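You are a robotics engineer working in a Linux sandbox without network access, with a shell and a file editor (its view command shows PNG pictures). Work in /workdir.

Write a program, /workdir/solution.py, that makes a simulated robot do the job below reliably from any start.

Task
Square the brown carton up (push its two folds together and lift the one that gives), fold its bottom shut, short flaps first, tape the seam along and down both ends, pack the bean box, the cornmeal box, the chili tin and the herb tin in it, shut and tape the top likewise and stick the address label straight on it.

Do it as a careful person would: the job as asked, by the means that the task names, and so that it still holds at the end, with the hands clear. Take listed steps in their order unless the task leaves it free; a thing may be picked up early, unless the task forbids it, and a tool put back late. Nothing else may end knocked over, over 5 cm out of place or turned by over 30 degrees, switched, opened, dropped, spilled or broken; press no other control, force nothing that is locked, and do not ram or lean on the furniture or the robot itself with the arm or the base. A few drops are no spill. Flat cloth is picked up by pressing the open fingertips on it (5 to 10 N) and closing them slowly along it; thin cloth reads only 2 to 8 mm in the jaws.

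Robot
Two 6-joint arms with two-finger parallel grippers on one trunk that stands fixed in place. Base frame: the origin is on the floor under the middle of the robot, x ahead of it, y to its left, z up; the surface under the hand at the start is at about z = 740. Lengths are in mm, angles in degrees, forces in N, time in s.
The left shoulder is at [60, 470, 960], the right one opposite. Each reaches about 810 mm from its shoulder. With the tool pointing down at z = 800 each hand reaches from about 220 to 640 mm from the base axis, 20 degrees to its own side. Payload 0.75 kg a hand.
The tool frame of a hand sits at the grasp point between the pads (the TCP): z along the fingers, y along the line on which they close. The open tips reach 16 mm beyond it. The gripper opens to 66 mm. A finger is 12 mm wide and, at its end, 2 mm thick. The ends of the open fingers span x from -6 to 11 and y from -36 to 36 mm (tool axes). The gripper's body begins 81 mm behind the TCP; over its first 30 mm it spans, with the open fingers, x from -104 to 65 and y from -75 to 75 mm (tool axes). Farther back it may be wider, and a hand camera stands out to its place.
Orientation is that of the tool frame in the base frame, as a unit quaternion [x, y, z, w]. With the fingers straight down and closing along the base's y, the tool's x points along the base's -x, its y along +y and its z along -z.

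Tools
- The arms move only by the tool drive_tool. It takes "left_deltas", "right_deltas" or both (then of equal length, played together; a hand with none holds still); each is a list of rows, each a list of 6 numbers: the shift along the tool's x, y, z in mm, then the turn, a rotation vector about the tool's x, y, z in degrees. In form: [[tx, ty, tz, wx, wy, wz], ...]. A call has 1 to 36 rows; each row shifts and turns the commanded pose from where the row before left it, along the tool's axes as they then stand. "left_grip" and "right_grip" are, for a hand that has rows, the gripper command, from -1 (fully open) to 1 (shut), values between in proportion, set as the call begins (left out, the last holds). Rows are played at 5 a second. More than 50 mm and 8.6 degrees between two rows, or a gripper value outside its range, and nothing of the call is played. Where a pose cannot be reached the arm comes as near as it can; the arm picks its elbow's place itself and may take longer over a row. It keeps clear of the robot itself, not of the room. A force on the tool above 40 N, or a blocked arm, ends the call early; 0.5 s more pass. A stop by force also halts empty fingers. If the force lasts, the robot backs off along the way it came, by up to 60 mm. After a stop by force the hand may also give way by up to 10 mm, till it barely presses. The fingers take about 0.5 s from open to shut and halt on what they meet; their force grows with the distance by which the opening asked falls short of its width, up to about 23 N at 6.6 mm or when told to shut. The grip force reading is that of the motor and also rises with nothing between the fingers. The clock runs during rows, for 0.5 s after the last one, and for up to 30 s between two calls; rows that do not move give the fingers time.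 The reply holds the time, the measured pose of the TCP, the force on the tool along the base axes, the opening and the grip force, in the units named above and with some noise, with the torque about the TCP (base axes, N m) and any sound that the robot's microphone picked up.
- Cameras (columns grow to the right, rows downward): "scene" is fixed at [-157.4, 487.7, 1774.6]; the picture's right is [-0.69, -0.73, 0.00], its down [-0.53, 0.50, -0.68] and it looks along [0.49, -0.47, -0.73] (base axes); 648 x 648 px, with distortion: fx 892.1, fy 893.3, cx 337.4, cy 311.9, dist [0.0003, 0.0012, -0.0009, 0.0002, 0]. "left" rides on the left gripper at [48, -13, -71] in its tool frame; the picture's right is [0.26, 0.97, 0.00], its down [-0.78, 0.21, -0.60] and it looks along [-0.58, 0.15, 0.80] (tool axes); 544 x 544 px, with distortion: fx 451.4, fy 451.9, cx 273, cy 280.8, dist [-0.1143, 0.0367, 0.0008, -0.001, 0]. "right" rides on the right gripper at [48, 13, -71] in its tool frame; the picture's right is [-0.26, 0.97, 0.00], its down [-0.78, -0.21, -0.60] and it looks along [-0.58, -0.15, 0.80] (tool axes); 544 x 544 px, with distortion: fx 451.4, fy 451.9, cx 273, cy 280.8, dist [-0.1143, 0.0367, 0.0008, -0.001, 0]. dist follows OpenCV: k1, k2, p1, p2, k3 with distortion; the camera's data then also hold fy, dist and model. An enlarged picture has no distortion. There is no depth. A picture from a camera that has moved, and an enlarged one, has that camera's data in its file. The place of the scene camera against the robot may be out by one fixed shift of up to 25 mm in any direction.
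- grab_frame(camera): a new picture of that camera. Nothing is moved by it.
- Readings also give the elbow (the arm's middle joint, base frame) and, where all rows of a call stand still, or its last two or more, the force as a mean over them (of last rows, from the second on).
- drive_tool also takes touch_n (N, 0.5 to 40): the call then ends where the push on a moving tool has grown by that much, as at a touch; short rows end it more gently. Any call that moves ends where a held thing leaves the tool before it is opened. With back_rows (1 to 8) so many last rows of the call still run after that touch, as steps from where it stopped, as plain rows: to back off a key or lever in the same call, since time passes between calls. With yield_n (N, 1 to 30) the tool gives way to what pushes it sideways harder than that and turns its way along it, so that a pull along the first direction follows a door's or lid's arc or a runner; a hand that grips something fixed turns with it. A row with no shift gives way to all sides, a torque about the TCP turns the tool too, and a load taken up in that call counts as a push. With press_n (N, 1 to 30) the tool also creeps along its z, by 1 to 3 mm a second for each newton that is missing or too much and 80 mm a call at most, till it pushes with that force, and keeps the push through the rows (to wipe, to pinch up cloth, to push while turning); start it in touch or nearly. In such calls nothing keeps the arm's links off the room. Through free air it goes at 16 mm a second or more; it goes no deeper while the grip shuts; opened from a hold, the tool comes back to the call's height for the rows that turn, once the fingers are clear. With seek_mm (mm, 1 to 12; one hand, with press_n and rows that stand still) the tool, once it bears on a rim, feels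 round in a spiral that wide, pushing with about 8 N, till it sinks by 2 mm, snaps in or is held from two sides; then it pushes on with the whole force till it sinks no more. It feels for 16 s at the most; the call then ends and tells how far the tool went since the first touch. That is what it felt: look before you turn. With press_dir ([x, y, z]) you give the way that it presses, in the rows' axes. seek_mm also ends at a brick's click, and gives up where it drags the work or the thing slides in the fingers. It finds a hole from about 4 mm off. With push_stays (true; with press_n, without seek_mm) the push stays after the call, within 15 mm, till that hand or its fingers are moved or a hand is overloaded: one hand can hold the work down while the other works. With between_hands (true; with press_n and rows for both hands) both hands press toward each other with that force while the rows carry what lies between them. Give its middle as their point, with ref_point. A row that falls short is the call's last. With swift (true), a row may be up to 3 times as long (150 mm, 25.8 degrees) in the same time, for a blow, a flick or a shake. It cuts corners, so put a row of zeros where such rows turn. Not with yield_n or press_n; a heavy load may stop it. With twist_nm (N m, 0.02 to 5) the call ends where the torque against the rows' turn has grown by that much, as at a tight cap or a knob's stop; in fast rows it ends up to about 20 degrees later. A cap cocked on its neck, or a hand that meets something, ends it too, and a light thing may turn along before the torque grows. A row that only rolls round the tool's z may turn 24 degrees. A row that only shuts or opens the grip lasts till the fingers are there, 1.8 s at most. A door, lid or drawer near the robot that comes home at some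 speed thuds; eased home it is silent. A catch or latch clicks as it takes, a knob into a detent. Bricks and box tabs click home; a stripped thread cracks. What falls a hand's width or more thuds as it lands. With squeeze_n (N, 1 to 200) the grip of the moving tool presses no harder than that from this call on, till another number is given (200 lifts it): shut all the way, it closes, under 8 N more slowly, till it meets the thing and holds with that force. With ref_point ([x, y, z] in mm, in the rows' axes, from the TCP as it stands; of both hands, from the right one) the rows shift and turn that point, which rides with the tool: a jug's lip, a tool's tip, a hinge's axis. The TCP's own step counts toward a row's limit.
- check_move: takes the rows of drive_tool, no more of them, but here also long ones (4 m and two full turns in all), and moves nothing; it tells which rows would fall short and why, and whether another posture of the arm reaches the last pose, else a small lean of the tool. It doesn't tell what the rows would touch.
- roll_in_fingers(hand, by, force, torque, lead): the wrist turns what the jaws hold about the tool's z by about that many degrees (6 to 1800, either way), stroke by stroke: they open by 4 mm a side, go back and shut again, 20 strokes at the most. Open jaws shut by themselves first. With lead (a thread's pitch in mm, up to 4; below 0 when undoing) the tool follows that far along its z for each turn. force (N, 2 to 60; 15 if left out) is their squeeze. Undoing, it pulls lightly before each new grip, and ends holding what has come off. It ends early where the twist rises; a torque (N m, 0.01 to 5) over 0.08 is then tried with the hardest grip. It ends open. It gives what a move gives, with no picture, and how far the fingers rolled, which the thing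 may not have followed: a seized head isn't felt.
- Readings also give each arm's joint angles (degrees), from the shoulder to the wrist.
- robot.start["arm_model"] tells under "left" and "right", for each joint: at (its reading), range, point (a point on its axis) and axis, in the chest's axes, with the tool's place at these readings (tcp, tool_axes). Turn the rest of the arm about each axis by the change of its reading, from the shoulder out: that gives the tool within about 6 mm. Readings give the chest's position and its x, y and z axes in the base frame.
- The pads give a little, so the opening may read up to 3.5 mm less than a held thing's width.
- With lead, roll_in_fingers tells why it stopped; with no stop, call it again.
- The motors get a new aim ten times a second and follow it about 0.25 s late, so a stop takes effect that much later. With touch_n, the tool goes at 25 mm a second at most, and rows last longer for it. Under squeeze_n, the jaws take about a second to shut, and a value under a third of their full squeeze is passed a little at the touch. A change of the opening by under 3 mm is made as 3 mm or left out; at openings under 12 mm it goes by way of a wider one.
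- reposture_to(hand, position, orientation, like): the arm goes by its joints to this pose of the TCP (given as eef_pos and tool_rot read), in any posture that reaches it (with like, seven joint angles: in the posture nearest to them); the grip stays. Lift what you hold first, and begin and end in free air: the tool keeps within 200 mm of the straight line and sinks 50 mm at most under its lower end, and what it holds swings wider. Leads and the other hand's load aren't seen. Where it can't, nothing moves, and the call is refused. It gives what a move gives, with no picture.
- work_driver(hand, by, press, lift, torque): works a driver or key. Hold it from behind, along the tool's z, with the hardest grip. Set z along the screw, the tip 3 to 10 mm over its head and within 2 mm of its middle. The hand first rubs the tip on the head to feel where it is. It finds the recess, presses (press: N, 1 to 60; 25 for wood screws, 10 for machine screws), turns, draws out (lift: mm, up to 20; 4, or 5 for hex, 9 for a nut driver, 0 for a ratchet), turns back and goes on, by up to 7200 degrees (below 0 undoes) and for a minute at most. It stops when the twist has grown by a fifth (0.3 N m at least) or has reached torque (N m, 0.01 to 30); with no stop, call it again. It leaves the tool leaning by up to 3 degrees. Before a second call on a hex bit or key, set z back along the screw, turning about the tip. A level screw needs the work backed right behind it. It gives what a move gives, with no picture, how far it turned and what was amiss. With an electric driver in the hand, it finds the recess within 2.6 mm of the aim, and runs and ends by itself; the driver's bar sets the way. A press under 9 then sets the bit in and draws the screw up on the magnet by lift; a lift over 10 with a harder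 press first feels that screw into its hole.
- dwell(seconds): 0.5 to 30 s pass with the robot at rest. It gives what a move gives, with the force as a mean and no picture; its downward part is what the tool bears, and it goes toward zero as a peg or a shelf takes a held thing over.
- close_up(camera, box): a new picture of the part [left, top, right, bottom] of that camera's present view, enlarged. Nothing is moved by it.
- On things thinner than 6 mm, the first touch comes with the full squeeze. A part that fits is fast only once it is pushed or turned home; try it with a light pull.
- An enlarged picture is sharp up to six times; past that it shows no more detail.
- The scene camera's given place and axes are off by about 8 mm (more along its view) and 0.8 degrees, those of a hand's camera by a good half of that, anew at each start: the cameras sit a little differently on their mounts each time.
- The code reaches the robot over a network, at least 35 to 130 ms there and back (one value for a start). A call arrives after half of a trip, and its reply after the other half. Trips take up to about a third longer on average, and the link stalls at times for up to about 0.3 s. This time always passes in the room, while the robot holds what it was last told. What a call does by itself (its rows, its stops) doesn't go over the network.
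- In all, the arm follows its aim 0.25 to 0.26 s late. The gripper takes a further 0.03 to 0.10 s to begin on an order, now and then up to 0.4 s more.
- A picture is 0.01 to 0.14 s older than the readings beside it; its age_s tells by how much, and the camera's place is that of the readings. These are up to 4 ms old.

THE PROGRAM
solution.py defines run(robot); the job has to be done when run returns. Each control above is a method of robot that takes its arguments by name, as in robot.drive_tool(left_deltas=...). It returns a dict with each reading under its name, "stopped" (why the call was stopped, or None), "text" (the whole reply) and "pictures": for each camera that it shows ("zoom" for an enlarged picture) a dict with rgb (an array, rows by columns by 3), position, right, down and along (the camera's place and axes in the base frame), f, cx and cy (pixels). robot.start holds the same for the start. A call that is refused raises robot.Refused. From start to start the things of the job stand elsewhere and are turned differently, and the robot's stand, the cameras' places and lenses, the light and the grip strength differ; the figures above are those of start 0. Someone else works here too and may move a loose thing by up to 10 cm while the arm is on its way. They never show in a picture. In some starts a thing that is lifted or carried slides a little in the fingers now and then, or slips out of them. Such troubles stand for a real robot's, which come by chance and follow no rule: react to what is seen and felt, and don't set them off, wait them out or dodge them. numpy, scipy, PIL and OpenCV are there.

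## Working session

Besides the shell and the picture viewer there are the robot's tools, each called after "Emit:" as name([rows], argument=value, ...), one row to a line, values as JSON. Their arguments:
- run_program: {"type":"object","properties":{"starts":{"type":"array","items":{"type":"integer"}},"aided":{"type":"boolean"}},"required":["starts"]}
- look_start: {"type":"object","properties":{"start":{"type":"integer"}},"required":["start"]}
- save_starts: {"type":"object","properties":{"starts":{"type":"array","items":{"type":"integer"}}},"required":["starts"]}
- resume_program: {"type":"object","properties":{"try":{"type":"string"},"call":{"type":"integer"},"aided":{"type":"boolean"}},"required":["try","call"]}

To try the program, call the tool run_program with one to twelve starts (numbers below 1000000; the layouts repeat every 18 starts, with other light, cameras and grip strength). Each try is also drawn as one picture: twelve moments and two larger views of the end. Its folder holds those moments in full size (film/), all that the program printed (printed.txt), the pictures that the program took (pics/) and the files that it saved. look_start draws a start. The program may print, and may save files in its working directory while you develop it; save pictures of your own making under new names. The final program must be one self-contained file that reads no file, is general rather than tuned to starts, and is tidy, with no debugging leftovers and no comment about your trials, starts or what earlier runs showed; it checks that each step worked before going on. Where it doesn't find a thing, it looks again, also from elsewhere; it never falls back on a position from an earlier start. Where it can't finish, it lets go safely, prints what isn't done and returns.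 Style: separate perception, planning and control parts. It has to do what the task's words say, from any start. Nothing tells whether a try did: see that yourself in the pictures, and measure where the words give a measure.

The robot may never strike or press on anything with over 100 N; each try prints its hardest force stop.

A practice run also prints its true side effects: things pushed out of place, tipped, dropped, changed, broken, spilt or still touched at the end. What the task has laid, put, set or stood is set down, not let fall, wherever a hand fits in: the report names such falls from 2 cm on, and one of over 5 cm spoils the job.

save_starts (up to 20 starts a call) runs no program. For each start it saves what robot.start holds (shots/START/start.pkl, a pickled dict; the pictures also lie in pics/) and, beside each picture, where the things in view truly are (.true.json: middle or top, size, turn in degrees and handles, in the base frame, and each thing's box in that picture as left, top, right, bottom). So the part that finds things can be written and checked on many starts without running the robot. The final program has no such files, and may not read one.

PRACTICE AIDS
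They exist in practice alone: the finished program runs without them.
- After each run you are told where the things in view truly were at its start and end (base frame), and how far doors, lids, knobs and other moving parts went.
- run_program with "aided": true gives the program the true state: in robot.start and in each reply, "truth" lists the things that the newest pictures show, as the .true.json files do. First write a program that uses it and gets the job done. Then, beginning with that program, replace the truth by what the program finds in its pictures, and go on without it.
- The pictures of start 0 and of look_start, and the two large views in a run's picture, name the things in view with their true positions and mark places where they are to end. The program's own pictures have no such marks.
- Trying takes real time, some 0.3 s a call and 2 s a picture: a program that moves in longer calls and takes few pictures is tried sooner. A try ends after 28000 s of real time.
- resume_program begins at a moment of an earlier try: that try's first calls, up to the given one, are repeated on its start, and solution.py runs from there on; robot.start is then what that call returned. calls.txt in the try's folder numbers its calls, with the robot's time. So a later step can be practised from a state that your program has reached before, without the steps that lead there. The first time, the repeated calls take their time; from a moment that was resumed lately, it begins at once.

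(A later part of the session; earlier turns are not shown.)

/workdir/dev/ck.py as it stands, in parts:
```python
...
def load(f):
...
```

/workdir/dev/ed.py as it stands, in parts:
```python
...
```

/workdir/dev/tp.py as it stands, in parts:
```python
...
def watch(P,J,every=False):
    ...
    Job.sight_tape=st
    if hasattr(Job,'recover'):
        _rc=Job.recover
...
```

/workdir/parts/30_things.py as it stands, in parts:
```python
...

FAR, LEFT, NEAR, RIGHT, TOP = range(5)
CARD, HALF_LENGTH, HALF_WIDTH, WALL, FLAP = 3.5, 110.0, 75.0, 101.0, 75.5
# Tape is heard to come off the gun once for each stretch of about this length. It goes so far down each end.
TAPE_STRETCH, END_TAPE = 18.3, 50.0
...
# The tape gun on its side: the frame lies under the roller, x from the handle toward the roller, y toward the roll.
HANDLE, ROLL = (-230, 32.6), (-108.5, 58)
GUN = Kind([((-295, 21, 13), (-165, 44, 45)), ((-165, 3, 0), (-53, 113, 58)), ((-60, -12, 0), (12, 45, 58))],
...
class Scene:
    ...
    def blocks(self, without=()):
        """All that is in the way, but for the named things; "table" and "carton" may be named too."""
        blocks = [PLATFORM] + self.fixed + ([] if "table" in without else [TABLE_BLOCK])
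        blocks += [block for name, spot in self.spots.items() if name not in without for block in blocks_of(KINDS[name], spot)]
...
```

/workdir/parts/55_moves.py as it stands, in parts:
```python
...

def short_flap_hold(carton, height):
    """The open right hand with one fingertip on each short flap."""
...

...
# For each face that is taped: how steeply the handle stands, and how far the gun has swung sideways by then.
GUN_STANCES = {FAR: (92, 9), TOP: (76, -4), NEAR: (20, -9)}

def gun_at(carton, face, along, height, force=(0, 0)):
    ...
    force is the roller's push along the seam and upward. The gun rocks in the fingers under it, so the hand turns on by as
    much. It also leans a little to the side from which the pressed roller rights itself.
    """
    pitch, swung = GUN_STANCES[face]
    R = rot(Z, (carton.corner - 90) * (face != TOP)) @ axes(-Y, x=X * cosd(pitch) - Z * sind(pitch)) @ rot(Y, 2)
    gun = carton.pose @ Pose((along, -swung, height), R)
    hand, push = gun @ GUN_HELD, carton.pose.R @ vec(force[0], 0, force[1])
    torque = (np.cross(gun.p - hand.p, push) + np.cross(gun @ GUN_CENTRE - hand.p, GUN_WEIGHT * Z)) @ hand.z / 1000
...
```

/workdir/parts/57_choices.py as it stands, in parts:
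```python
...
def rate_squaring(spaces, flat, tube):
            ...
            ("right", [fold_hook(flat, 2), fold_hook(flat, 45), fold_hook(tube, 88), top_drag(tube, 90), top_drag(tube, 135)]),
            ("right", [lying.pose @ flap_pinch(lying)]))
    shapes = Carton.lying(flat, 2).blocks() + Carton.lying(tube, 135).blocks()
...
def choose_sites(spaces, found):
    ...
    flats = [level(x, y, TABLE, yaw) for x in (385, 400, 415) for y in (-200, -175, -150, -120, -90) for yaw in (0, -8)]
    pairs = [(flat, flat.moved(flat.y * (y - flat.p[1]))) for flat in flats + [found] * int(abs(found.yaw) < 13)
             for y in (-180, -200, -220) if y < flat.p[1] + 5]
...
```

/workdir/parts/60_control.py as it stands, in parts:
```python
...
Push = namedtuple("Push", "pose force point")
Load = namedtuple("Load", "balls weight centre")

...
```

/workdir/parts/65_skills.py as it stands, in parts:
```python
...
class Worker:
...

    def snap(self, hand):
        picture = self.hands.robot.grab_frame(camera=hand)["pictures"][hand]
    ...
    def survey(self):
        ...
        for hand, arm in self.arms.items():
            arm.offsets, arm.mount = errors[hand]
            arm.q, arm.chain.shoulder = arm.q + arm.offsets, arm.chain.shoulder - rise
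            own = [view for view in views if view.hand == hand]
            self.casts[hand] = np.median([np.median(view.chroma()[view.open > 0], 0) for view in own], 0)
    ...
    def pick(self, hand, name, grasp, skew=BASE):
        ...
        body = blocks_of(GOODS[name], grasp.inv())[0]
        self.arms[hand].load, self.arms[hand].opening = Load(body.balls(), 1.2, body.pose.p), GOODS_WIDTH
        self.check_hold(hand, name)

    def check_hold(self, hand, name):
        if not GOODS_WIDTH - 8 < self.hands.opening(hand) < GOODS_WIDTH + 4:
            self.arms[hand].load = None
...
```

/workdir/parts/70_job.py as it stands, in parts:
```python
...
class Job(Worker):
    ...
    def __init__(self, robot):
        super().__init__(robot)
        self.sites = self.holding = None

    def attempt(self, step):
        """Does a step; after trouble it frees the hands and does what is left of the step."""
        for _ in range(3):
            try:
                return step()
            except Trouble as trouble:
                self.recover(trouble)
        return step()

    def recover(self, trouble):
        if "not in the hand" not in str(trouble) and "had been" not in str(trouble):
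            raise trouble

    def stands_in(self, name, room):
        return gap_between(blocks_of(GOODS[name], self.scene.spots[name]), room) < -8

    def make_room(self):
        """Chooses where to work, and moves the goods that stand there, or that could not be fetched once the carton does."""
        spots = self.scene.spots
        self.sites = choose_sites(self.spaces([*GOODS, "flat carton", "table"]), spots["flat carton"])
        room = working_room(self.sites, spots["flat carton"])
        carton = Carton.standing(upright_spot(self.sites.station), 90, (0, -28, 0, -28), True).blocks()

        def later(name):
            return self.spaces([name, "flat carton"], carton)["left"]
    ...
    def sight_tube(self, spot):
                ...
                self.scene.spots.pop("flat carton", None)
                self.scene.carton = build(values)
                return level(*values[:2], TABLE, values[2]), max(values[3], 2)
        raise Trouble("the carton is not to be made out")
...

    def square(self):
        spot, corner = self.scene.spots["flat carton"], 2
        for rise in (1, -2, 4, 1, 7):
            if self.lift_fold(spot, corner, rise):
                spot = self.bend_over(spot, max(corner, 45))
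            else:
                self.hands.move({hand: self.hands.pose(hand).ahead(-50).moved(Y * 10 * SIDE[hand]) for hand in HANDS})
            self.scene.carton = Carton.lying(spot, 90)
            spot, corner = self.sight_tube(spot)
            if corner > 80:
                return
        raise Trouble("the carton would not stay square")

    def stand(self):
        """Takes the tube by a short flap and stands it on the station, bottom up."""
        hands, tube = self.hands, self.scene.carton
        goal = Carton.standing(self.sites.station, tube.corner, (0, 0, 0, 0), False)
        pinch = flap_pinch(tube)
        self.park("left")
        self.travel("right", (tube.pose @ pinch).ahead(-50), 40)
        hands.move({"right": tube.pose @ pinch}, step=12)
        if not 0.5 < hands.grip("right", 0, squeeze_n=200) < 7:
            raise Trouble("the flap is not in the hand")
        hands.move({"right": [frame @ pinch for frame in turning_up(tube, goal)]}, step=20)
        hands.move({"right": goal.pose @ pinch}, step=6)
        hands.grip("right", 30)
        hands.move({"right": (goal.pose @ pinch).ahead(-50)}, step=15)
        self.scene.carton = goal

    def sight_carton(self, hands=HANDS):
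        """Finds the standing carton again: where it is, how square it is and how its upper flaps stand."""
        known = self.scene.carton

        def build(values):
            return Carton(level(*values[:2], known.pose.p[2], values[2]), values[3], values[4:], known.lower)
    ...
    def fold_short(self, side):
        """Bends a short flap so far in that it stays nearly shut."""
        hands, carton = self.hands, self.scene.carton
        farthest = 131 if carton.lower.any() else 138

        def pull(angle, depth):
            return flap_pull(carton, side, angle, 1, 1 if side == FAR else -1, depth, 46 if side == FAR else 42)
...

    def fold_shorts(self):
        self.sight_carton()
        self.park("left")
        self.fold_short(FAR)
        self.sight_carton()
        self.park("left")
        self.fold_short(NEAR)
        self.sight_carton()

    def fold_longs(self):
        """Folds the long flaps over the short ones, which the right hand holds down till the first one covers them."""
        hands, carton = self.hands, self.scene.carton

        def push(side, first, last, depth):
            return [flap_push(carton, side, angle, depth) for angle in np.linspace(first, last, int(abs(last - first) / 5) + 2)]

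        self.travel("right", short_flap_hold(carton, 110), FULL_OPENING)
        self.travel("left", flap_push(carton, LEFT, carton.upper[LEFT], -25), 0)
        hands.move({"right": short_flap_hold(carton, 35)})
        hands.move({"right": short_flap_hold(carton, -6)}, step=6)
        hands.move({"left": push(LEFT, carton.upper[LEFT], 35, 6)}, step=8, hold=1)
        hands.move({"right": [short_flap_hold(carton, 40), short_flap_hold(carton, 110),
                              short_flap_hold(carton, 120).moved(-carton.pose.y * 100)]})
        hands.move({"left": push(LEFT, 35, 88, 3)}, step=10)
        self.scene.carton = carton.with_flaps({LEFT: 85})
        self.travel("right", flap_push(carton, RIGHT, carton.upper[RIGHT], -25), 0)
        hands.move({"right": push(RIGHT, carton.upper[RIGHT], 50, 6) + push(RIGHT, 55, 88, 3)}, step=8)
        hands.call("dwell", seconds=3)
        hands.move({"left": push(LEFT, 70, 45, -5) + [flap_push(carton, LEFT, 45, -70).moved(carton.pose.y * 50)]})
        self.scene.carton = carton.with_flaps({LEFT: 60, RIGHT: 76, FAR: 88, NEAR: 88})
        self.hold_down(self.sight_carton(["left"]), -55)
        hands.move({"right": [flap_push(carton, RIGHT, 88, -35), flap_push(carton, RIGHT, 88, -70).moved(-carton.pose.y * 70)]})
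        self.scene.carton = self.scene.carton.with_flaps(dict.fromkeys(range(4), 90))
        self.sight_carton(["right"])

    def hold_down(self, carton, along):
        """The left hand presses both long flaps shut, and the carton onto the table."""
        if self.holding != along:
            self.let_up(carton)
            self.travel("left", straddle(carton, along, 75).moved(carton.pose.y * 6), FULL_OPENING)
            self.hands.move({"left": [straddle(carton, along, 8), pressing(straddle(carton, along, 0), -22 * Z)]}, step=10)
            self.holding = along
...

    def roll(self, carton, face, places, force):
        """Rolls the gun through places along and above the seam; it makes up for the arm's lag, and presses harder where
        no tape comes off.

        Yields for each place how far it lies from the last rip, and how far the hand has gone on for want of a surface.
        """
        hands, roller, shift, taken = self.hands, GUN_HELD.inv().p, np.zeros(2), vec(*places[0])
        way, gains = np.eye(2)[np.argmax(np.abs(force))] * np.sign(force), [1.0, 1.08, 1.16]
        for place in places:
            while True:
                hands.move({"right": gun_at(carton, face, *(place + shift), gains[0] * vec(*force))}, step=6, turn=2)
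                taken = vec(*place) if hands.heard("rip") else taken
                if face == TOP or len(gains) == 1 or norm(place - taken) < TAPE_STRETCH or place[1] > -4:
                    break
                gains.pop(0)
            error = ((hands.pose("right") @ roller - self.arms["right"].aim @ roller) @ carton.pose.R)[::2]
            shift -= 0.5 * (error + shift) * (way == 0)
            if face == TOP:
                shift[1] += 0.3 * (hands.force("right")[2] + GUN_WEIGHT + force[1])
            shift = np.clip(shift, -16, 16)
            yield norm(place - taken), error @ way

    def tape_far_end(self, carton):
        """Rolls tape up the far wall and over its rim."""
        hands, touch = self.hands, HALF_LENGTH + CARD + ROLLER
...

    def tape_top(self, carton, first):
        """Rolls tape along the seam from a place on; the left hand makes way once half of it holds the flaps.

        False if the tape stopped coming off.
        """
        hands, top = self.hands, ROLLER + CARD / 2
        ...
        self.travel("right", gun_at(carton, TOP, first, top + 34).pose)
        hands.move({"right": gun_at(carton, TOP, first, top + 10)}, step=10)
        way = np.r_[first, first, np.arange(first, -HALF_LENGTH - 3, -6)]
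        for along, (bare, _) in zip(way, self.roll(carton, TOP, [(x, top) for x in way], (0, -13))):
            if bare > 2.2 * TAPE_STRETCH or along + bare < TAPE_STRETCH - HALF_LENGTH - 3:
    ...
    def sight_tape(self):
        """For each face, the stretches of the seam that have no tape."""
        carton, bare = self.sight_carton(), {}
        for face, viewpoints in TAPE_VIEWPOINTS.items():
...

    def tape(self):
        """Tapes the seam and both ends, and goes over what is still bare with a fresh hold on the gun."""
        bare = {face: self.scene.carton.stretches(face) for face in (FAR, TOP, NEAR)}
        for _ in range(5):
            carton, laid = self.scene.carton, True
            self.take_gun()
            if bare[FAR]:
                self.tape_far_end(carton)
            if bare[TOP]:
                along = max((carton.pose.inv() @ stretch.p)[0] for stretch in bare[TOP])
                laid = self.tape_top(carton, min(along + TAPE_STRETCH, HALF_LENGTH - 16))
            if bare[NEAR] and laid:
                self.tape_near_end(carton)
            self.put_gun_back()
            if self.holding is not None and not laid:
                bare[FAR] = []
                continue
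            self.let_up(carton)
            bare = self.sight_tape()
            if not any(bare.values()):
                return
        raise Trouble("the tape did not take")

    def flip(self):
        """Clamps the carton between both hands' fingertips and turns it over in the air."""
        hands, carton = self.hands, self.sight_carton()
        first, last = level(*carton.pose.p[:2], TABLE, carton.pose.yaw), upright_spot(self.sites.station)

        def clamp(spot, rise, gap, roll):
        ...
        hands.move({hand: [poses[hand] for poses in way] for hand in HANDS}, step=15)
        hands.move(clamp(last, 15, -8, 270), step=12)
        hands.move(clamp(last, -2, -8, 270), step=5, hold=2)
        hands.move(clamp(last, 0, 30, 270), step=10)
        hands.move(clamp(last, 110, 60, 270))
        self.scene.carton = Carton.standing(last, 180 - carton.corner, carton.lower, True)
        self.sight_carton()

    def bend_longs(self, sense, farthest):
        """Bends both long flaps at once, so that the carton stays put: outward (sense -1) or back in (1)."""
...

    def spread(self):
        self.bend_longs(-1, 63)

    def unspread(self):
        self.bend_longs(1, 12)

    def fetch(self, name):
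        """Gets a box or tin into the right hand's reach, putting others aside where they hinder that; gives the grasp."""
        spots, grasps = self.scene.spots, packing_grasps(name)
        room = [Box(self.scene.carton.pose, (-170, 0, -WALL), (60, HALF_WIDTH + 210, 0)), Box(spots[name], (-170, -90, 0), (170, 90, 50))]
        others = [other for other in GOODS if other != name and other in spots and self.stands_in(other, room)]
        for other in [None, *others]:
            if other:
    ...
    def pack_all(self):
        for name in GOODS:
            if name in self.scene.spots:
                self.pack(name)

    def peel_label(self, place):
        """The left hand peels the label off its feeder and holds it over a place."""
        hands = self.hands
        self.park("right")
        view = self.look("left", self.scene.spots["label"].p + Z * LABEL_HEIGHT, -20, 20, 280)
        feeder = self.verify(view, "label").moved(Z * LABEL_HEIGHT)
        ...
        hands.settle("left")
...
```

```bash
cd /workdir; for s in 2 4; do grep -E "roll [FNT]|^== CK.*tape" runs/098_start$s/log.txt | cut -c1-230; done; grep -B22 -m3 "roll T" runs/098_start2/log.txt | sed -n '/14tape/,$p' | head -0; awk '/14tape/{f=1} f' runs/098_start2/log.txt | grep "^  at" | sed -n '3,26p' | cut -c1-130
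```

```text
== CK 180 before 07tape t=392.1
  roll F  -44(4) -40R -36 -32R -28(4) -24 -20 -16 -12R(5) -8 -4 0 4R(7) 8 12
  roll T  94(-3) 94 94 88 82(1) 76 70 64R 58(3) 52 46R 40 34(2) 28R 22 16 10R(2) 4 -2 -8R -14(1) -20 -26R -32 -38(1) -44R -50 -56 -62R(0) -68 -74 -80R -86(-1) -92 -98 -104R
  roll N  -6R(1) -8 -13 -18 -23(1) -28R -33 -38 -43(1)
== CK 538 before 14tape t=994.7
  roll F  -44R(2) -40R -36 -32 -28R(4) -24 -20 -16 -12R(5) -8 -4 0 4(7) 8R 12
  roll T  94(-3) 94 94 88 82(0) 76 70 64R 58(0) 52 46R 40 34(-0) 28R 22 16 10R(-1) 4 -2 -8R -14(-1) -20 -26R -32 -38(-1) -44R -50 -56 -62(-2) -68R -74 -80 -86(-3) -92 -98 -104 -110(-3)
  roll T  -46R(0) -46 -46 -52 -58(1) -64R -70 -76R -82(1) -88 -94 -100R
  roll N  -6R(4) -8 -13R -18 -23(5) -28R -33 -38 -43R(5)
== CK 237 before 07tape t=497.7
  roll F  -44(2) -40R -36 -32R -28(2) -24 -20 -16 -12R(2) -8 -4 0 4R(7) 8 12
  roll T  94(-1) 94 94 88 82(2) 76 70R 64 58(3) 52R 46 40 34R(2) 28 22 16R 10(3) 4 -2R -8 -14(2) -20R -26 -32 -38R(2) -44 -50 -56 -62R(2) -68 -74 -80R -86(2) -92 -98R
  roll N  -6R(-0) -8 -13 -18R -23(0) -28 -33R -38 -43(0)
== CK 567 before 14tape t=1060.1
  roll F  -44R(2) -40 -36R -32 -28R(4) -24 -20 -16 -12(4) -8R -4 0 4(4) 8R 12
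  roll T  94R(23) 94R 94 88 82(20) 76 70 64 58(13) 52R 46 40 34(15) 28 22 16 10(18)
  roll T  94(-1) 94R 94 88 82(2) 76R 70 64 58R(4) 52 46 40R 34(3) 28 22R 16 10(3) 4R -2 -8 -14R(2) -20 -26 -32R -38(2) -44 -50R -56 -62(0) -68R -74 -80 -86(1) -92R -98 -104R
  roll N R -6R(-2) -8 -13R -18 -23(-2) -28 -33R -38
  at 94 slant 32 rock -4 tcp [-190   30  -12] roller [104   8  13] tilt -1 yaw 2 e [-2  5  1] Mz -0.22 F [-2  0  9] 21.8 [ 426 -16
  at 88 slant 32 rock -5 tcp [-190   30  -12] roller [106   5  14] tilt -1 yaw 3 e [-1  3  1] Mz -0.24 F [ 5  2 10] 21.6 [ 426 -16
  at 76 slant 32 rock -6 tcp [-189   31  -12] roller [101   1  14] tilt -1 yaw 3 e [ 4 -1  0] Mz -0.32 F [4 2 8] 21.8 [ 426 -161]
  at 64 slant 32 rock -6 tcp [-190   30  -12] roller [88 -3 14] tilt -0 yaw 3 e [ 5 -3  0] Mz -0.39 F [5 1 8] 22.1 [ 426 -161]
  at 58 slant 32 rock -7 tcp [-190   30  -12] roller [82 -3 14] tilt 0 yaw 3 e [ 5 -3  0] Mz -0.32 F [4 0 8] 22.1 [ 426 -161]
  at 52 slant 32 rock -7 tcp [-190   31  -12] roller [75 -3 14] tilt 0 yaw 3 e [ 5 -4  0] Mz -0.36 F [5 1 8] 22.1 [ 426 -161]
  at 40 slant 32 rock -7 tcp [-190   30  -13] roller [62 -4 14] tilt 0 yaw 3 e [ 4 -4  0] Mz -0.39 F [4 0 8] 22.1 [ 426 -161]
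  at 28 slant 32 rock -7 tcp [-190   30  -13] roller [51 -4 14] tilt 0 yaw 3 e [ 5 -3  0] Mz -0.39 F [4 1 8] 22.1 [ 426 -161]
  at 16 slant 31 rock -7 tcp [-190   30  -13] roller [38 -5 14] tilt 1 yaw 3 e [ 5 -3  0] Mz -0.43 F [4 2 8] 22.1 [ 426 -161]
  at 4 slant 31 rock -8 tcp [-190   30  -12] roller [28 -4 14] tilt 1 yaw 3 e [ 5 -3  1] Mz -0.38 F [ 4  0 10] 22.1 [ 426 -161]
  at -8 slant 31 rock -7 tcp [-190   30  -12] roller [14 -5 14] tilt 1 yaw 3 e [ 4 -4  1] Mz -0.41 F [ 4 -1  8] 22.1 [ 426 -161]
  at -20 slant 31 rock -8 tcp [-190   30  -13] roller [ 5 -5 14] tilt 1 yaw 3 e [ 4 -3  1] Mz -0.39 F [5 2 8] 22.1 [ 426 -161]
  at -32 slant 30 rock -7 tcp [-190   29  -13] roller [-9 -8 14] tilt 2 yaw 3 e [ 4 -2  1] Mz -0.41 F [4 2 8] 22.1 [ 426 -161]
  at -44 slant 29 rock -7 tcp [-190   29  -12] roller [-22  -8  14] tilt 2 yaw 2 e [2 0 1] Mz -0.44 F [3 2 8] 22.1 [ 426 -161]
  at -56 slant 29 rock -7 tcp [-190   29  -12] roller [-33  -8  14] tilt 2 yaw 2 e [ 3 -1  2] Mz -0.50 F [3 1 9] 22.1 [ 426 -161]
  at -68 slant 29 rock -7 tcp [-190   29  -12] roller [-46  -9  14] tilt 2 yaw 2 e [ 2 -2  2] Mz -0.48 F [3 1 8] 22.1 [ 426 -161]
  at -80 slant 29 rock -7 tcp [-190   29  -13] roller [-55  -9  14] tilt 2 yaw 2 e [ 3 -2  3] Mz -0.51 F [4 2 8] 22.1 [ 426 -161]
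  at -92 slant 29 rock -7 tcp [-190   29  -13] roller [-68  -9  14] tilt 2 yaw 2 e [ 3 -2  2] Mz -0.49 F [5 1 7] 22.1 [ 426 -161]
  at -104 slant 29 rock -7 tcp [-190   29  -13] roller [-79  -8  14] tilt 2 yaw 2 e [ 4 -1  3] Mz -0.58 F [4 1 9] 22.1 [ 426 -161]
  at -46 slant 34 rock 0 tcp [-185   29   -9] roller [-46  16  15] tilt -4 yaw -0 e [ 2  1 -1] Mz -0.16 F [0 1 9] 21.8 snap [ 426 
  at -52 slant 34 rock -0 tcp [-185   29  -10] roller [-48  11  15] tilt -3 yaw 0 e [ 2  0 -1] Mz -0.26 F [4 2 9] 21.8 [ 426 -161]
  at -64 slant 34 rock -0 tcp [-184   30   -9] roller [-62   9  14] tilt -3 yaw -0 e [ 4 -2 -2] Mz -0.27 F [4 1 7] 21.8 [ 426 -161
  at -76 slant 31 rock -0 tcp [-184   30   -9] roller [-76   2  14] tilt -0 yaw -1 e [ 3 -1 -2] Mz -0.17 F [3 1 6] 21.8 [ 426 -161
  at -82 slant 31 rock -1 tcp [-184   30   -9] roller [-78   1  14] tilt -0 yaw -1 e [ 5 -2 -1] Mz -0.25 F [4 0 8] 21.8 [ 426 -161
```

```bash
cd /workdir; ./py - <<'E'
from ed import *
# shoulders
sub('parts/30_things.py','''

FAR, LEFT''','''
COLUMNS = [Box(Pose(Chain(hand).shoulder), (-55, -55, -130), (55, 55, 60)) for hand in HANDS]

FAR, LEFT''')
sub('parts/30_things.py','blocks = [PLATFORM] + self.fixed','blocks = [PLATFORM, *COLUMNS] + self.fixed')
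sub('parts/57_choices.py','''("right", [lying.pose @ flap_pinch(lying)]))''','''("right", [(lying.pose @ flap_pinch(lying)).ahead(-back).moved(-Y * 7) for back in (0, 40)]))''')
sub('parts/57_choices.py','int(abs(found.yaw) < 13)','int(-13 < found.yaw < 6)')
# gun
sub('parts/55_moves.py','{FAR: (92, 9), TOP','{FAR: (92, 3), TOP')
sub('parts/55_moves.py','''    pitch, swung = GUN_STANCES[face]
''','''    pitch, swung = GUN_STANCES[face]
    if face == NEAR:
        pitch += max(0, 815 - carton.pose.p[2] - height) / 5
''')
sub('parts/55_moves.py','''from which the pressed roller rights itself.
''','''from which the pressed roller rights itself, and stays above the platform.
''')
sub('parts/55_moves.py','''def short_flap_hold''','''def seam_hold(carton, height):
    """The shut right hand with its tip across the seam, so that it keeps both long flaps down."""
    return finger_back(carton.pose @ vec(25, 14, CARD / 2 + height), carton.pose.y, 54, 0, -1)


def short_flap_hold''')
sub('parts/60_control.py','''Load = namedtuple("Load", "balls weight centre")''','''Load = namedtuple("Load", "name grasp balls weight centre")''')
sub('parts/65_skills.py','''        self.arms[hand].load, self.arms[hand].opening = Load(body.balls(), 1.2, body.pose.p), GOODS_WIDTH
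''','''        self.arms[hand].load = Load(name, grasp, body.balls(), 1.2, body.pose.p)
        self.arms[hand].opening = GOODS_WIDTH
''')
sub('parts/65_skills.py','''    def snap(self''','''    def back_off(self, hand):
        """Draws a hand out of whatever it is at, the way that leaves it most room."""
        arm, pose = self.arms[hand], self.hands.pose(hand)
        space = self.space(hand, [arm.load.name] if arm.load else [])
        if space.clearances(self.hands.joints(hand))[0] < Space.MARGIN:
            ways = [[pose.ahead(-back * share).moved(Z * rise * share) for share in (0.3, 0.6, 1)]
                    for back, rise in ((70, 0), (50, 60), (0, 110))]
            postures = [[arm.chain.solve(step, np.sign(arm.q[4])) for step in way] for way in ways]
            rooms = [space.clearances(way).sum() if min(map(slack, way)) > -3 else -np.inf for way in postures]
            self.hands.move({hand: ways[np.argmax(rooms)]}, step=12)

    def snap(self''')
sub('parts/65_skills.py','''            arm.offsets, arm.mount = errors[hand]
            arm.q, arm.chain.shoulder = arm.q + arm.offsets, arm.chain.shoulder - rise
''','''            arm.q, arm.chain.shoulder = arm.q - arm.offsets + errors[hand][0], arm.nominal.shoulder - rise
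            arm.offsets, arm.mount = errors[hand]
''')
block('parts/70_job.py','    def attempt(self','    def stands_in','''    def attempt(self, step):
        """Does a step; after trouble it frees the hands and does what is left of the step."""
        for _ in range(3):
            try:
                return step()
            except Trouble as trouble:
                self.recover(trouble)
        return step()

    def recover(self, trouble):
        """Draws both hands back from the work, and puts down what they carry."""
        for hand in ("right", "left"):
            arm = self.arms[hand]
            if arm.load is None and 0.5 < self.hands.opening(hand) < 8:
                self.hands.grip(hand, 30)
            if hand == "left":
                self.let_up(self.scene.carton)
            self.back_off(hand)
            if arm.load is not None and arm.load.name in GOODS:
                self.set_down(hand, arm.load.name, arm.load.grasp, self.scene.spots[arm.load.name])
            elif arm.load is not None:
                self.put_gun_back()

''')
block('parts/70_job.py','    def square(self','    def sight_carton','''    def square(self):
        spot, corner = (self.scene.spots["flat carton"], 2) if self.lying is None else self.sight_tube(self.lying)
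        for rise in (1, -2, 4, 1, 7):
            if corner > 80:
                return
            self.lying = spot
            if self.lift_fold(spot, corner, rise):
                spot = self.bend_over(spot, max(corner, 45))
            else:
                self.hands.move({hand: self.hands.pose(hand).ahead(-50).moved(Y * 10 * SIDE[hand]) for hand in HANDS})
            self.scene.carton = Carton.lying(spot, 90)
            spot, corner = self.sight_tube(spot)
        raise Trouble("the carton would not stay square")

    def stand(self):
        """Takes the tube by a short flap and stands it on the station, bottom up."""
        hands, tube = self.hands, self.scene.carton
        if tube.pose.z[2] < 0.5:
            goal, pinch = Carton.standing(self.sites.station, tube.corner, (0, 0, 0, 0), False), flap_pinch(tube)
            self.park("left")
            self.travel("right", (tube.pose @ pinch).ahead(-40), 40)
            hands.move({"right": tube.pose @ pinch}, step=12)
            if not 0.5 < hands.grip("right", 0, squeeze_n=200) < 7:
                hands.move({"right": (tube.pose @ pinch).ahead(-40)}, opening={"right": 40})
                self.sight_tube(self.lying)
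                raise Trouble("the flap is not in the hand")
            hands.move({"right": [frame @ pinch for frame in turning_up(tube, goal)]}, step=20)
            self.scene.carton = goal
            hands.move({"right": goal.pose @ pinch}, step=6)
            hands.grip("right", 30)
            hands.move({"right": (goal.pose @ pinch).ahead(-50)}, step=15)
        self.sight_carton()

''')
sub('parts/70_job.py','''                self.scene.carton = build(values)
                return level(*values[:2], TABLE, values[2]), max(values[3], 2)''','''                self.scene.carton, self.lying = build(values), level(*values[:2], TABLE, values[2])
                return self.lying, max(values[3], 2)''')
sub('parts/70_job.py','self.sites = self.holding = None','self.sites = self.lying = self.holding = None')
sub('parts/70_job.py','''    def recover(self, trouble):
        """Draws both hands back from the work, and puts down what they carry."""
''','''    def recover(self, trouble):
        """Draws both hands back from the work, puts down what they carry, and looks at the standing carton again."""
''')
sub('parts/70_job.py','''                self.put_gun_back()

    def stands_in''','''                self.put_gun_back()
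        if self.scene.carton is not None and self.scene.carton.pose.z[2] > 0.5:
            self.sight_carton()

    def stands_in''')
block('parts/70_job.py','    def fold_shorts','    def hold_down','''    def fold_shorts(self):
        for side in (FAR, NEAR):
            if self.scene.carton.upper[side] < 65:
                self.park("left")
                self.fold_short(side)
                if self.sight_carton().upper[side] < 65:
                    raise Trouble("a short flap did not stay in")

    def fold_longs(self):
        """Folds the long flaps over the short ones, which the right hand holds down till the first one covers them.

        Ends with the left hand holding both shut.
        """
        hands, carton = self.hands, self.scene.carton

        def push(side, first, last, depth):
            return [flap_push(carton, side, angle, depth) for angle in np.linspace(first, last, int(abs(last - first) / 5) + 2)]

        covered = max(carton.upper[[LEFT, RIGHT]]) > 28
        if not covered:
            self.travel("right", short_flap_hold(carton, 110), FULL_OPENING)
        self.travel("left", flap_push(carton, LEFT, carton.upper[LEFT], -25), 0)
        if not covered:
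            hands.move({"right": short_flap_hold(carton, 35)})
            hands.move({"right": short_flap_hold(carton, -6)}, step=6)
            hands.move({"left": push(LEFT, carton.upper[LEFT], 35, 6)}, step=8, hold=1)
            hands.move({"right": [short_flap_hold(carton, 40), short_flap_hold(carton, 110),
                                  short_flap_hold(carton, 120).moved(-carton.pose.y * 100)]})
        aside = flap_push(carton, LEFT, 88, 3).moved(carton.pose.y * 36)
        hands.move({"left": push(LEFT, carton.upper[LEFT] if covered else 35, 88, 3) + [aside]}, step=10)
        self.scene.carton = carton.with_flaps({LEFT: 85})
        self.travel("right", flap_push(carton, RIGHT, carton.upper[RIGHT], -25), 0)
        hands.move({"right": push(RIGHT, carton.upper[RIGHT], 50, 6) + push(RIGHT, 55, 85, 3) + [seam_hold(carton, -1)]}, step=8)
        hands.call("dwell", seconds=3)
        hands.move({"left": [aside.moved(carton.pose.y * 25 + Z * 25), aside.moved(carton.pose.y * 50 + Z * 110)]}, step=15)
        self.scene.carton = carton.with_flaps({LEFT: 88, RIGHT: 85, FAR: 88, NEAR: 88})
        self.hold_down(self.sight_carton(["left"]), -55)
        hands.move({"right": [seam_hold(carton, 35), seam_hold(carton, 70).moved(-carton.pose.y * 70)]})
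        self.scene.carton = self.scene.carton.with_flaps(dict.fromkeys(range(4), 90))
        if min(self.sight_carton(["right"]).upper[[LEFT, RIGHT]]) < 75:
            raise Trouble("a long flap did not stay shut")

''')
sub('parts/70_job.py','''        hands.grip("right", 0, squeeze_n=200)
        balls = np.vstack([block.balls() for block in blocks_of(GUN, GUN_HELD.inv() @ Pose(-Z * GUN_HEIGHT))])
        arm.load = Load(balls, GUN_WEIGHT, GUN_HELD.inv() @ GUN_CENTRE)
        hands.move({"right": pose.moved(Z * 120)}, step=15, hold=4)
        arm.opening = hands.opening("right")

    def put_gun_back(self):
        hands, pose = self.hands, self.scene.spots["tape gun"].moved(Z * GUN_HEIGHT) @ GUN_HELD
''','''        hands.grip("right", 0, squeeze_n=200)
        balls = np.vstack([block.balls() for block in blocks_of(GUN, GUN_HELD.inv() @ Pose(-Z * GUN_HEIGHT))])
        arm.load = Load("tape gun", GUN_HELD, balls, GUN_WEIGHT, GUN_HELD.inv() @ GUN_CENTRE)
        hands.move({"right": pose.moved(Z * 120)}, step=15, hold=4)
        arm.opening = hands.opening("right")
        self.check_hold("right", "tape gun")

    def put_gun_back(self):
        hands, pose = self.hands, self.scene.spots["tape gun"].moved(Z * GUN_HEIGHT) @ GUN_HELD
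        if self.arms["right"].q[4] < 0:
            self.turn_wrist(gun_at(self.scene.carton, TOP, -HALF_LENGTH - CARD - ROLLER, 120).pose)
''')
sub('parts/70_job.py','''        self.let_up(carton)
        self.turn_wrist(gun_at(carton, TOP, touch, 120).pose)
''','''        self.let_up(carton)
''')
sub('parts/65_skills.py','''        if not GOODS_WIDTH - 8 < self.hands.opening(hand) < GOODS_WIDTH + 4:''','''        if not -8 < self.hands.opening(hand) - (GOODS_WIDTH if name in GOODS else HANDLE_WIDTH) < 6:''')
sub('parts/30_things.py','HANDLE, ROLL = (-230, 32.6), (-108.5, 58)','HANDLE, HANDLE_WIDTH, ROLL = (-230, 32.6), 22.0, (-108.5, 58)')
block('parts/70_job.py','    def roll(self','    def tape_far_end','''    def roll(self, carton, face, places, force):
        """Rolls the gun through places along and above the seam; it makes up for the arm's lag, and presses harder where
        no tape comes off.

        Yields for each place how far it lies from the last rip, and how far the hand has gone on for want of a surface.
        """
        hands, roller, shift, taken = self.hands, GUN_HELD.inv().p, np.zeros(3), vec(*places[0])
        into, gains = {FAR: -X, TOP: -Z, NEAR: X}[face], [1.0, 1.08, 1.16]
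        for place in places:
            while True:
                goal = gun_at(carton, face, *(place + shift[::2]), gains[0] * vec(*force))
                hands.move({"right": goal._replace(pose=goal.pose.moved(carton.pose.y * shift[1]))}, step=6, turn=2)
                taken = vec(*place) if hands.heard("rip") else taken
                if len(gains) == 1 or norm(place - taken) < 1.1 * TAPE_STRETCH or (face != TOP and place[1] > -4):
                    break
                gains.pop(0)
            error = (hands.pose("right") @ roller - self.arms["right"].aim @ roller) @ carton.pose.R
            shift -= 0.5 * (error + shift) * (into == 0)
            if face == TOP:
                shift[2] += 0.3 * (hands.force("right")[2] + GUN_WEIGHT + gains[0] * force[1])
            shift = np.clip(shift, -16, 16)
            yield norm(place - taken), error @ into

''')
sub('parts/70_job.py','''    def tape_top(self, carton, first):
        """Rolls tape along the seam from a place on; the left hand makes way once half of it holds the flaps.

        False if the tape stopped coming off.
        """''','''    def tape_top(self, carton, first, drag):
        """Rolls tape along the seam from a place on; the left hand makes way once half of it holds the flaps.

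        drag is the push along the seam that the gun is rocked by. False if the tape stopped coming off.
        """''')
sub('parts/70_job.py','''        hands.move({"right": gun_at(carton, TOP, first, top + 10)}, step=10)
        way = np.r_[first, first, np.arange(first, -HALF_LENGTH - 3, -6)]
        for along, (bare, _) in zip(way, self.roll(carton, TOP, [(x, top) for x in way], (0, -13))):''','''        hands.move({"right": gun_at(carton, TOP, first, top + 10)}, step=10)
        way = np.r_[first, first, np.arange(first, -HALF_LENGTH - 3, -6)]
        for along, (bare, _) in zip(way, self.roll(carton, TOP, [(x, top) for x in way], (-drag, -13.5))):''')
block('parts/70_job.py','    def tape(self','    def flip','''    def tape(self):
        """Tapes the seam and both ends, and goes over what is still bare with a fresh hold on the gun."""
        bare = {face: self.scene.carton.stretches(face) for face in (FAR, TOP, NEAR)}
        for _ in range(6):
            if self.holding is None:
                if min(self.sight_carton().upper[[LEFT, RIGHT]]) < 75:
                    self.fold_longs()
                    bare[TOP] = self.scene.carton.stretches(TOP)
                else:
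                    bare = self.sight_tape()
            if not any(bare.values()):
                return
            carton, laid, drag = self.scene.carton, True, 0.5
            self.take_gun()
            if bare[FAR]:
                self.tape_far_end(carton)
                bare[FAR], drag = [], 2.5
            if bare[TOP]:
                along = max((carton.pose.inv() @ stretch.p)[0] for stretch in bare[TOP])
                laid = self.tape_top(carton, min(along + TAPE_STRETCH, HALF_LENGTH - 10 - 4 * drag), drag)
            if bare[NEAR] and laid:
                self.tape_near_end(carton)
            self.put_gun_back()
            if laid:
                self.let_up(carton)
        raise Trouble("the tape did not take")

''')
sub('parts/70_job.py','carton, bare = self.sight_carton(), {}','carton, bare = self.scene.carton, {}')
sub('parts/70_job.py','''        hands, carton = self.hands, self.sight_carton()
        first, last''','''        hands, carton = self.hands, self.scene.carton
        if carton.lower.any():
            return
        first, last''')
sub('parts/70_job.py','''        hands.move(clamp(last, 15, -8, 270), step=12)
''','''        self.scene.carton = Carton.standing(last, 180 - carton.corner, carton.lower, True)
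        hands.move(clamp(last, 15, -8, 270), step=12)
''')
sub('parts/70_job.py','''        self.scene.carton = Carton.standing(last, 180 - carton.corner, carton.lower, True)
        self.sight_carton()

    def bend''','''        self.sight_carton()

    def bend''')
sub('parts/70_job.py','''    def spread(self):
        self.bend_longs(-1, 63)

    def unspread(self):
        self.bend_longs(1, 12)
''','''    def spread(self):
        if max(self.scene.carton.upper[[LEFT, RIGHT]]) > -18:
            self.bend_longs(-1, 63)
        if max(self.scene.carton.upper[[LEFT, RIGHT]]) > -18:
            raise Trouble("the long flaps did not stay spread")

    def unspread(self):
        if min(self.scene.carton.upper[[LEFT, RIGHT]]) < -12:
            self.bend_longs(1, 12)
        if min(self.scene.carton.upper[[LEFT, RIGHT]]) < -12:
            raise Trouble("the long flaps did not stay upright")
''')
sub('parts/70_job.py','''            if name in self.scene.spots:
                self.pack(name)
''','''            if name in self.scene.spots:
                self.pack(name)
        carton, missing = self.sight_carton(), list(GOODS)
        floor = level(*carton.pose.p[:2], TABLE + 2 * CARD, carton.pose.yaw)
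        for azimuth in (150, 30, 270):
            if missing:
                view = self.look("right", floor.p, azimuth, 6, 380)
                missing = [name for name in missing if find([view], GOODS[name]._replace(least=0.3), floor, 95) is None]
        for name in missing:
            self.scene.spots[name] = self.seek(name)
        if missing:
            raise Trouble(f"the {missing[0]} is not in the carton")
''')
sub('parts/70_job.py','hands, place = self.hands, self.sight_carton().pose @','hands, place = self.hands, self.scene.carton.pose @')
sub('parts/70_job.py','label_pinch(feeder, -72, 0), label_pinch(feeder, -46, 0)]','label_pinch(feeder, -72, 0), label_pinch(feeder, -48, 0)]')
sub('parts/70_job.py','((-46, 15), (-75, 60)','((-48, 15), (-75, 60)')
sub('dev/tp.py','''    if hasattr(Job,'recover'):''','''    _sl=sol.slide
    def slide(v,m,a,span,*r):
        o=_sl(v,m,a,span,*r)
        if span<10 and getattr(P,'step',0)>0: log('   find',m[0][0],o[0].p,round(o[0].yaw,1),'score',round(o[1],2))
        return o
    sol.slide=slide
    if hasattr(Job,'recover'):''')
E
./build; cat > /tmp/t.py <<'E'
from ck import *
K=Carton.standing(level(380,-150,TABLE,0),90,(90,)*4,False)
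for f in ((0,-13),(-.5,-13.5),(-2.5,-13.5),(-3.5,-13.5)):
    a=gun_at(K,TOP,0,13,f).pose; b=gun_at(K,TOP,0,13,(0,-4.4)).pose
    G=a@GUN_HELD.inv(); print(f,K.pose.inv()@G.p)
for T in (flap_push(K,RIGHT,85,3),seam_hold(K,-1),flap_push(K,LEFT,88,3).moved(Y*36)):
    print(K.pose.inv()@(T@FINGERTIP), min((b.distance(T@gripper_balls('right',0)[24:,:3])-gripper_balls('right',0)[24:,3]).min() for b in K.blocks()))
E
./py /tmp/t.py; ./py dev/t_sites.py 2>&1 | tail -8 | cut -c1-200
```

```text
(0, -13) [-0.7  4.1 13. ]
(-0.5, -13.5) [-2.3  4.2 12.9]
(-2.5, -13.5) [-8.3  5.  12.6]
(-3.5, -13.5) [-13.7   5.7  12.6]
[25.  11.5  5.7] 0.21547767202330803
[25.  15.2  2.4] 5.8080041770704725
[-40.   24.2   1.8] 29.29566364945149
Traceback (most recent call last):
  File "/workdir/dev/t_sites.py", line 27, in <module>
    cv2.imwrite('pics/a.jpg',np.vstack([np.hstack(ims[i:i+2]) for i in range(0,len(ims),2)]))
                             ~~~~~~~~~^^^^^^^^^^^^^^^^^^^^^^^^^^^^^^^^^^^^^^^^^^^^^^^^^^^^^^
ValueError: need at least one array to concatenate
```

```bash
cd /workdir; ./py - <<'E'
from ed import *
sub('parts/70_job.py','bare[FAR], drag = [], 2.5','bare[FAR], drag = [], 3.2')
sub('parts/70_job.py','HALF_LENGTH - 10 - 4 * drag','HALF_LENGTH - 10 - 3.5 * drag')
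E
./build; ./py dev/t_sites.py 11 5 9 12 13 7 2>&1 | tail -14 | cut -c1-160
```

```text
    cornmeal box left [520. 200.] 60 slant 12
9 [([385.0, -120.0], 0), ([385.0, -200.0], 0), ([380.0, -155.0], -8)] 12 16 2.6
    bean box left [290. 170.] 90 slant 12
    skew [10.  1. 12.]
    cornmeal box left [600. 160.] 0 slant 24
    chili tin left [530. 250.] 0 slant 0
12 [([400.0, -175.0], -8), ([397.0, -200.0], -8), ([390.0, -165.0], -8)] 12 8 2.9
    cornmeal box left [480. 100.] 0 slant 0
13 [([369.0, -58.0], -1), ([367.0, -200.0], -1), ([380.0, -145.0], -8)] 17 16 1.8
    bean box left [330. 130.] 30 slant 0
    herb tin left [550. 270.] 0 slant 0
    skew [10.  1. 12.]
    cornmeal box left [610. 350.] -30 slant 48
7 [([400.0, -120.0], 0), ([400.0, -200.0], 0), ([380.0, -155.0], -8)] 20 22 2.8
```

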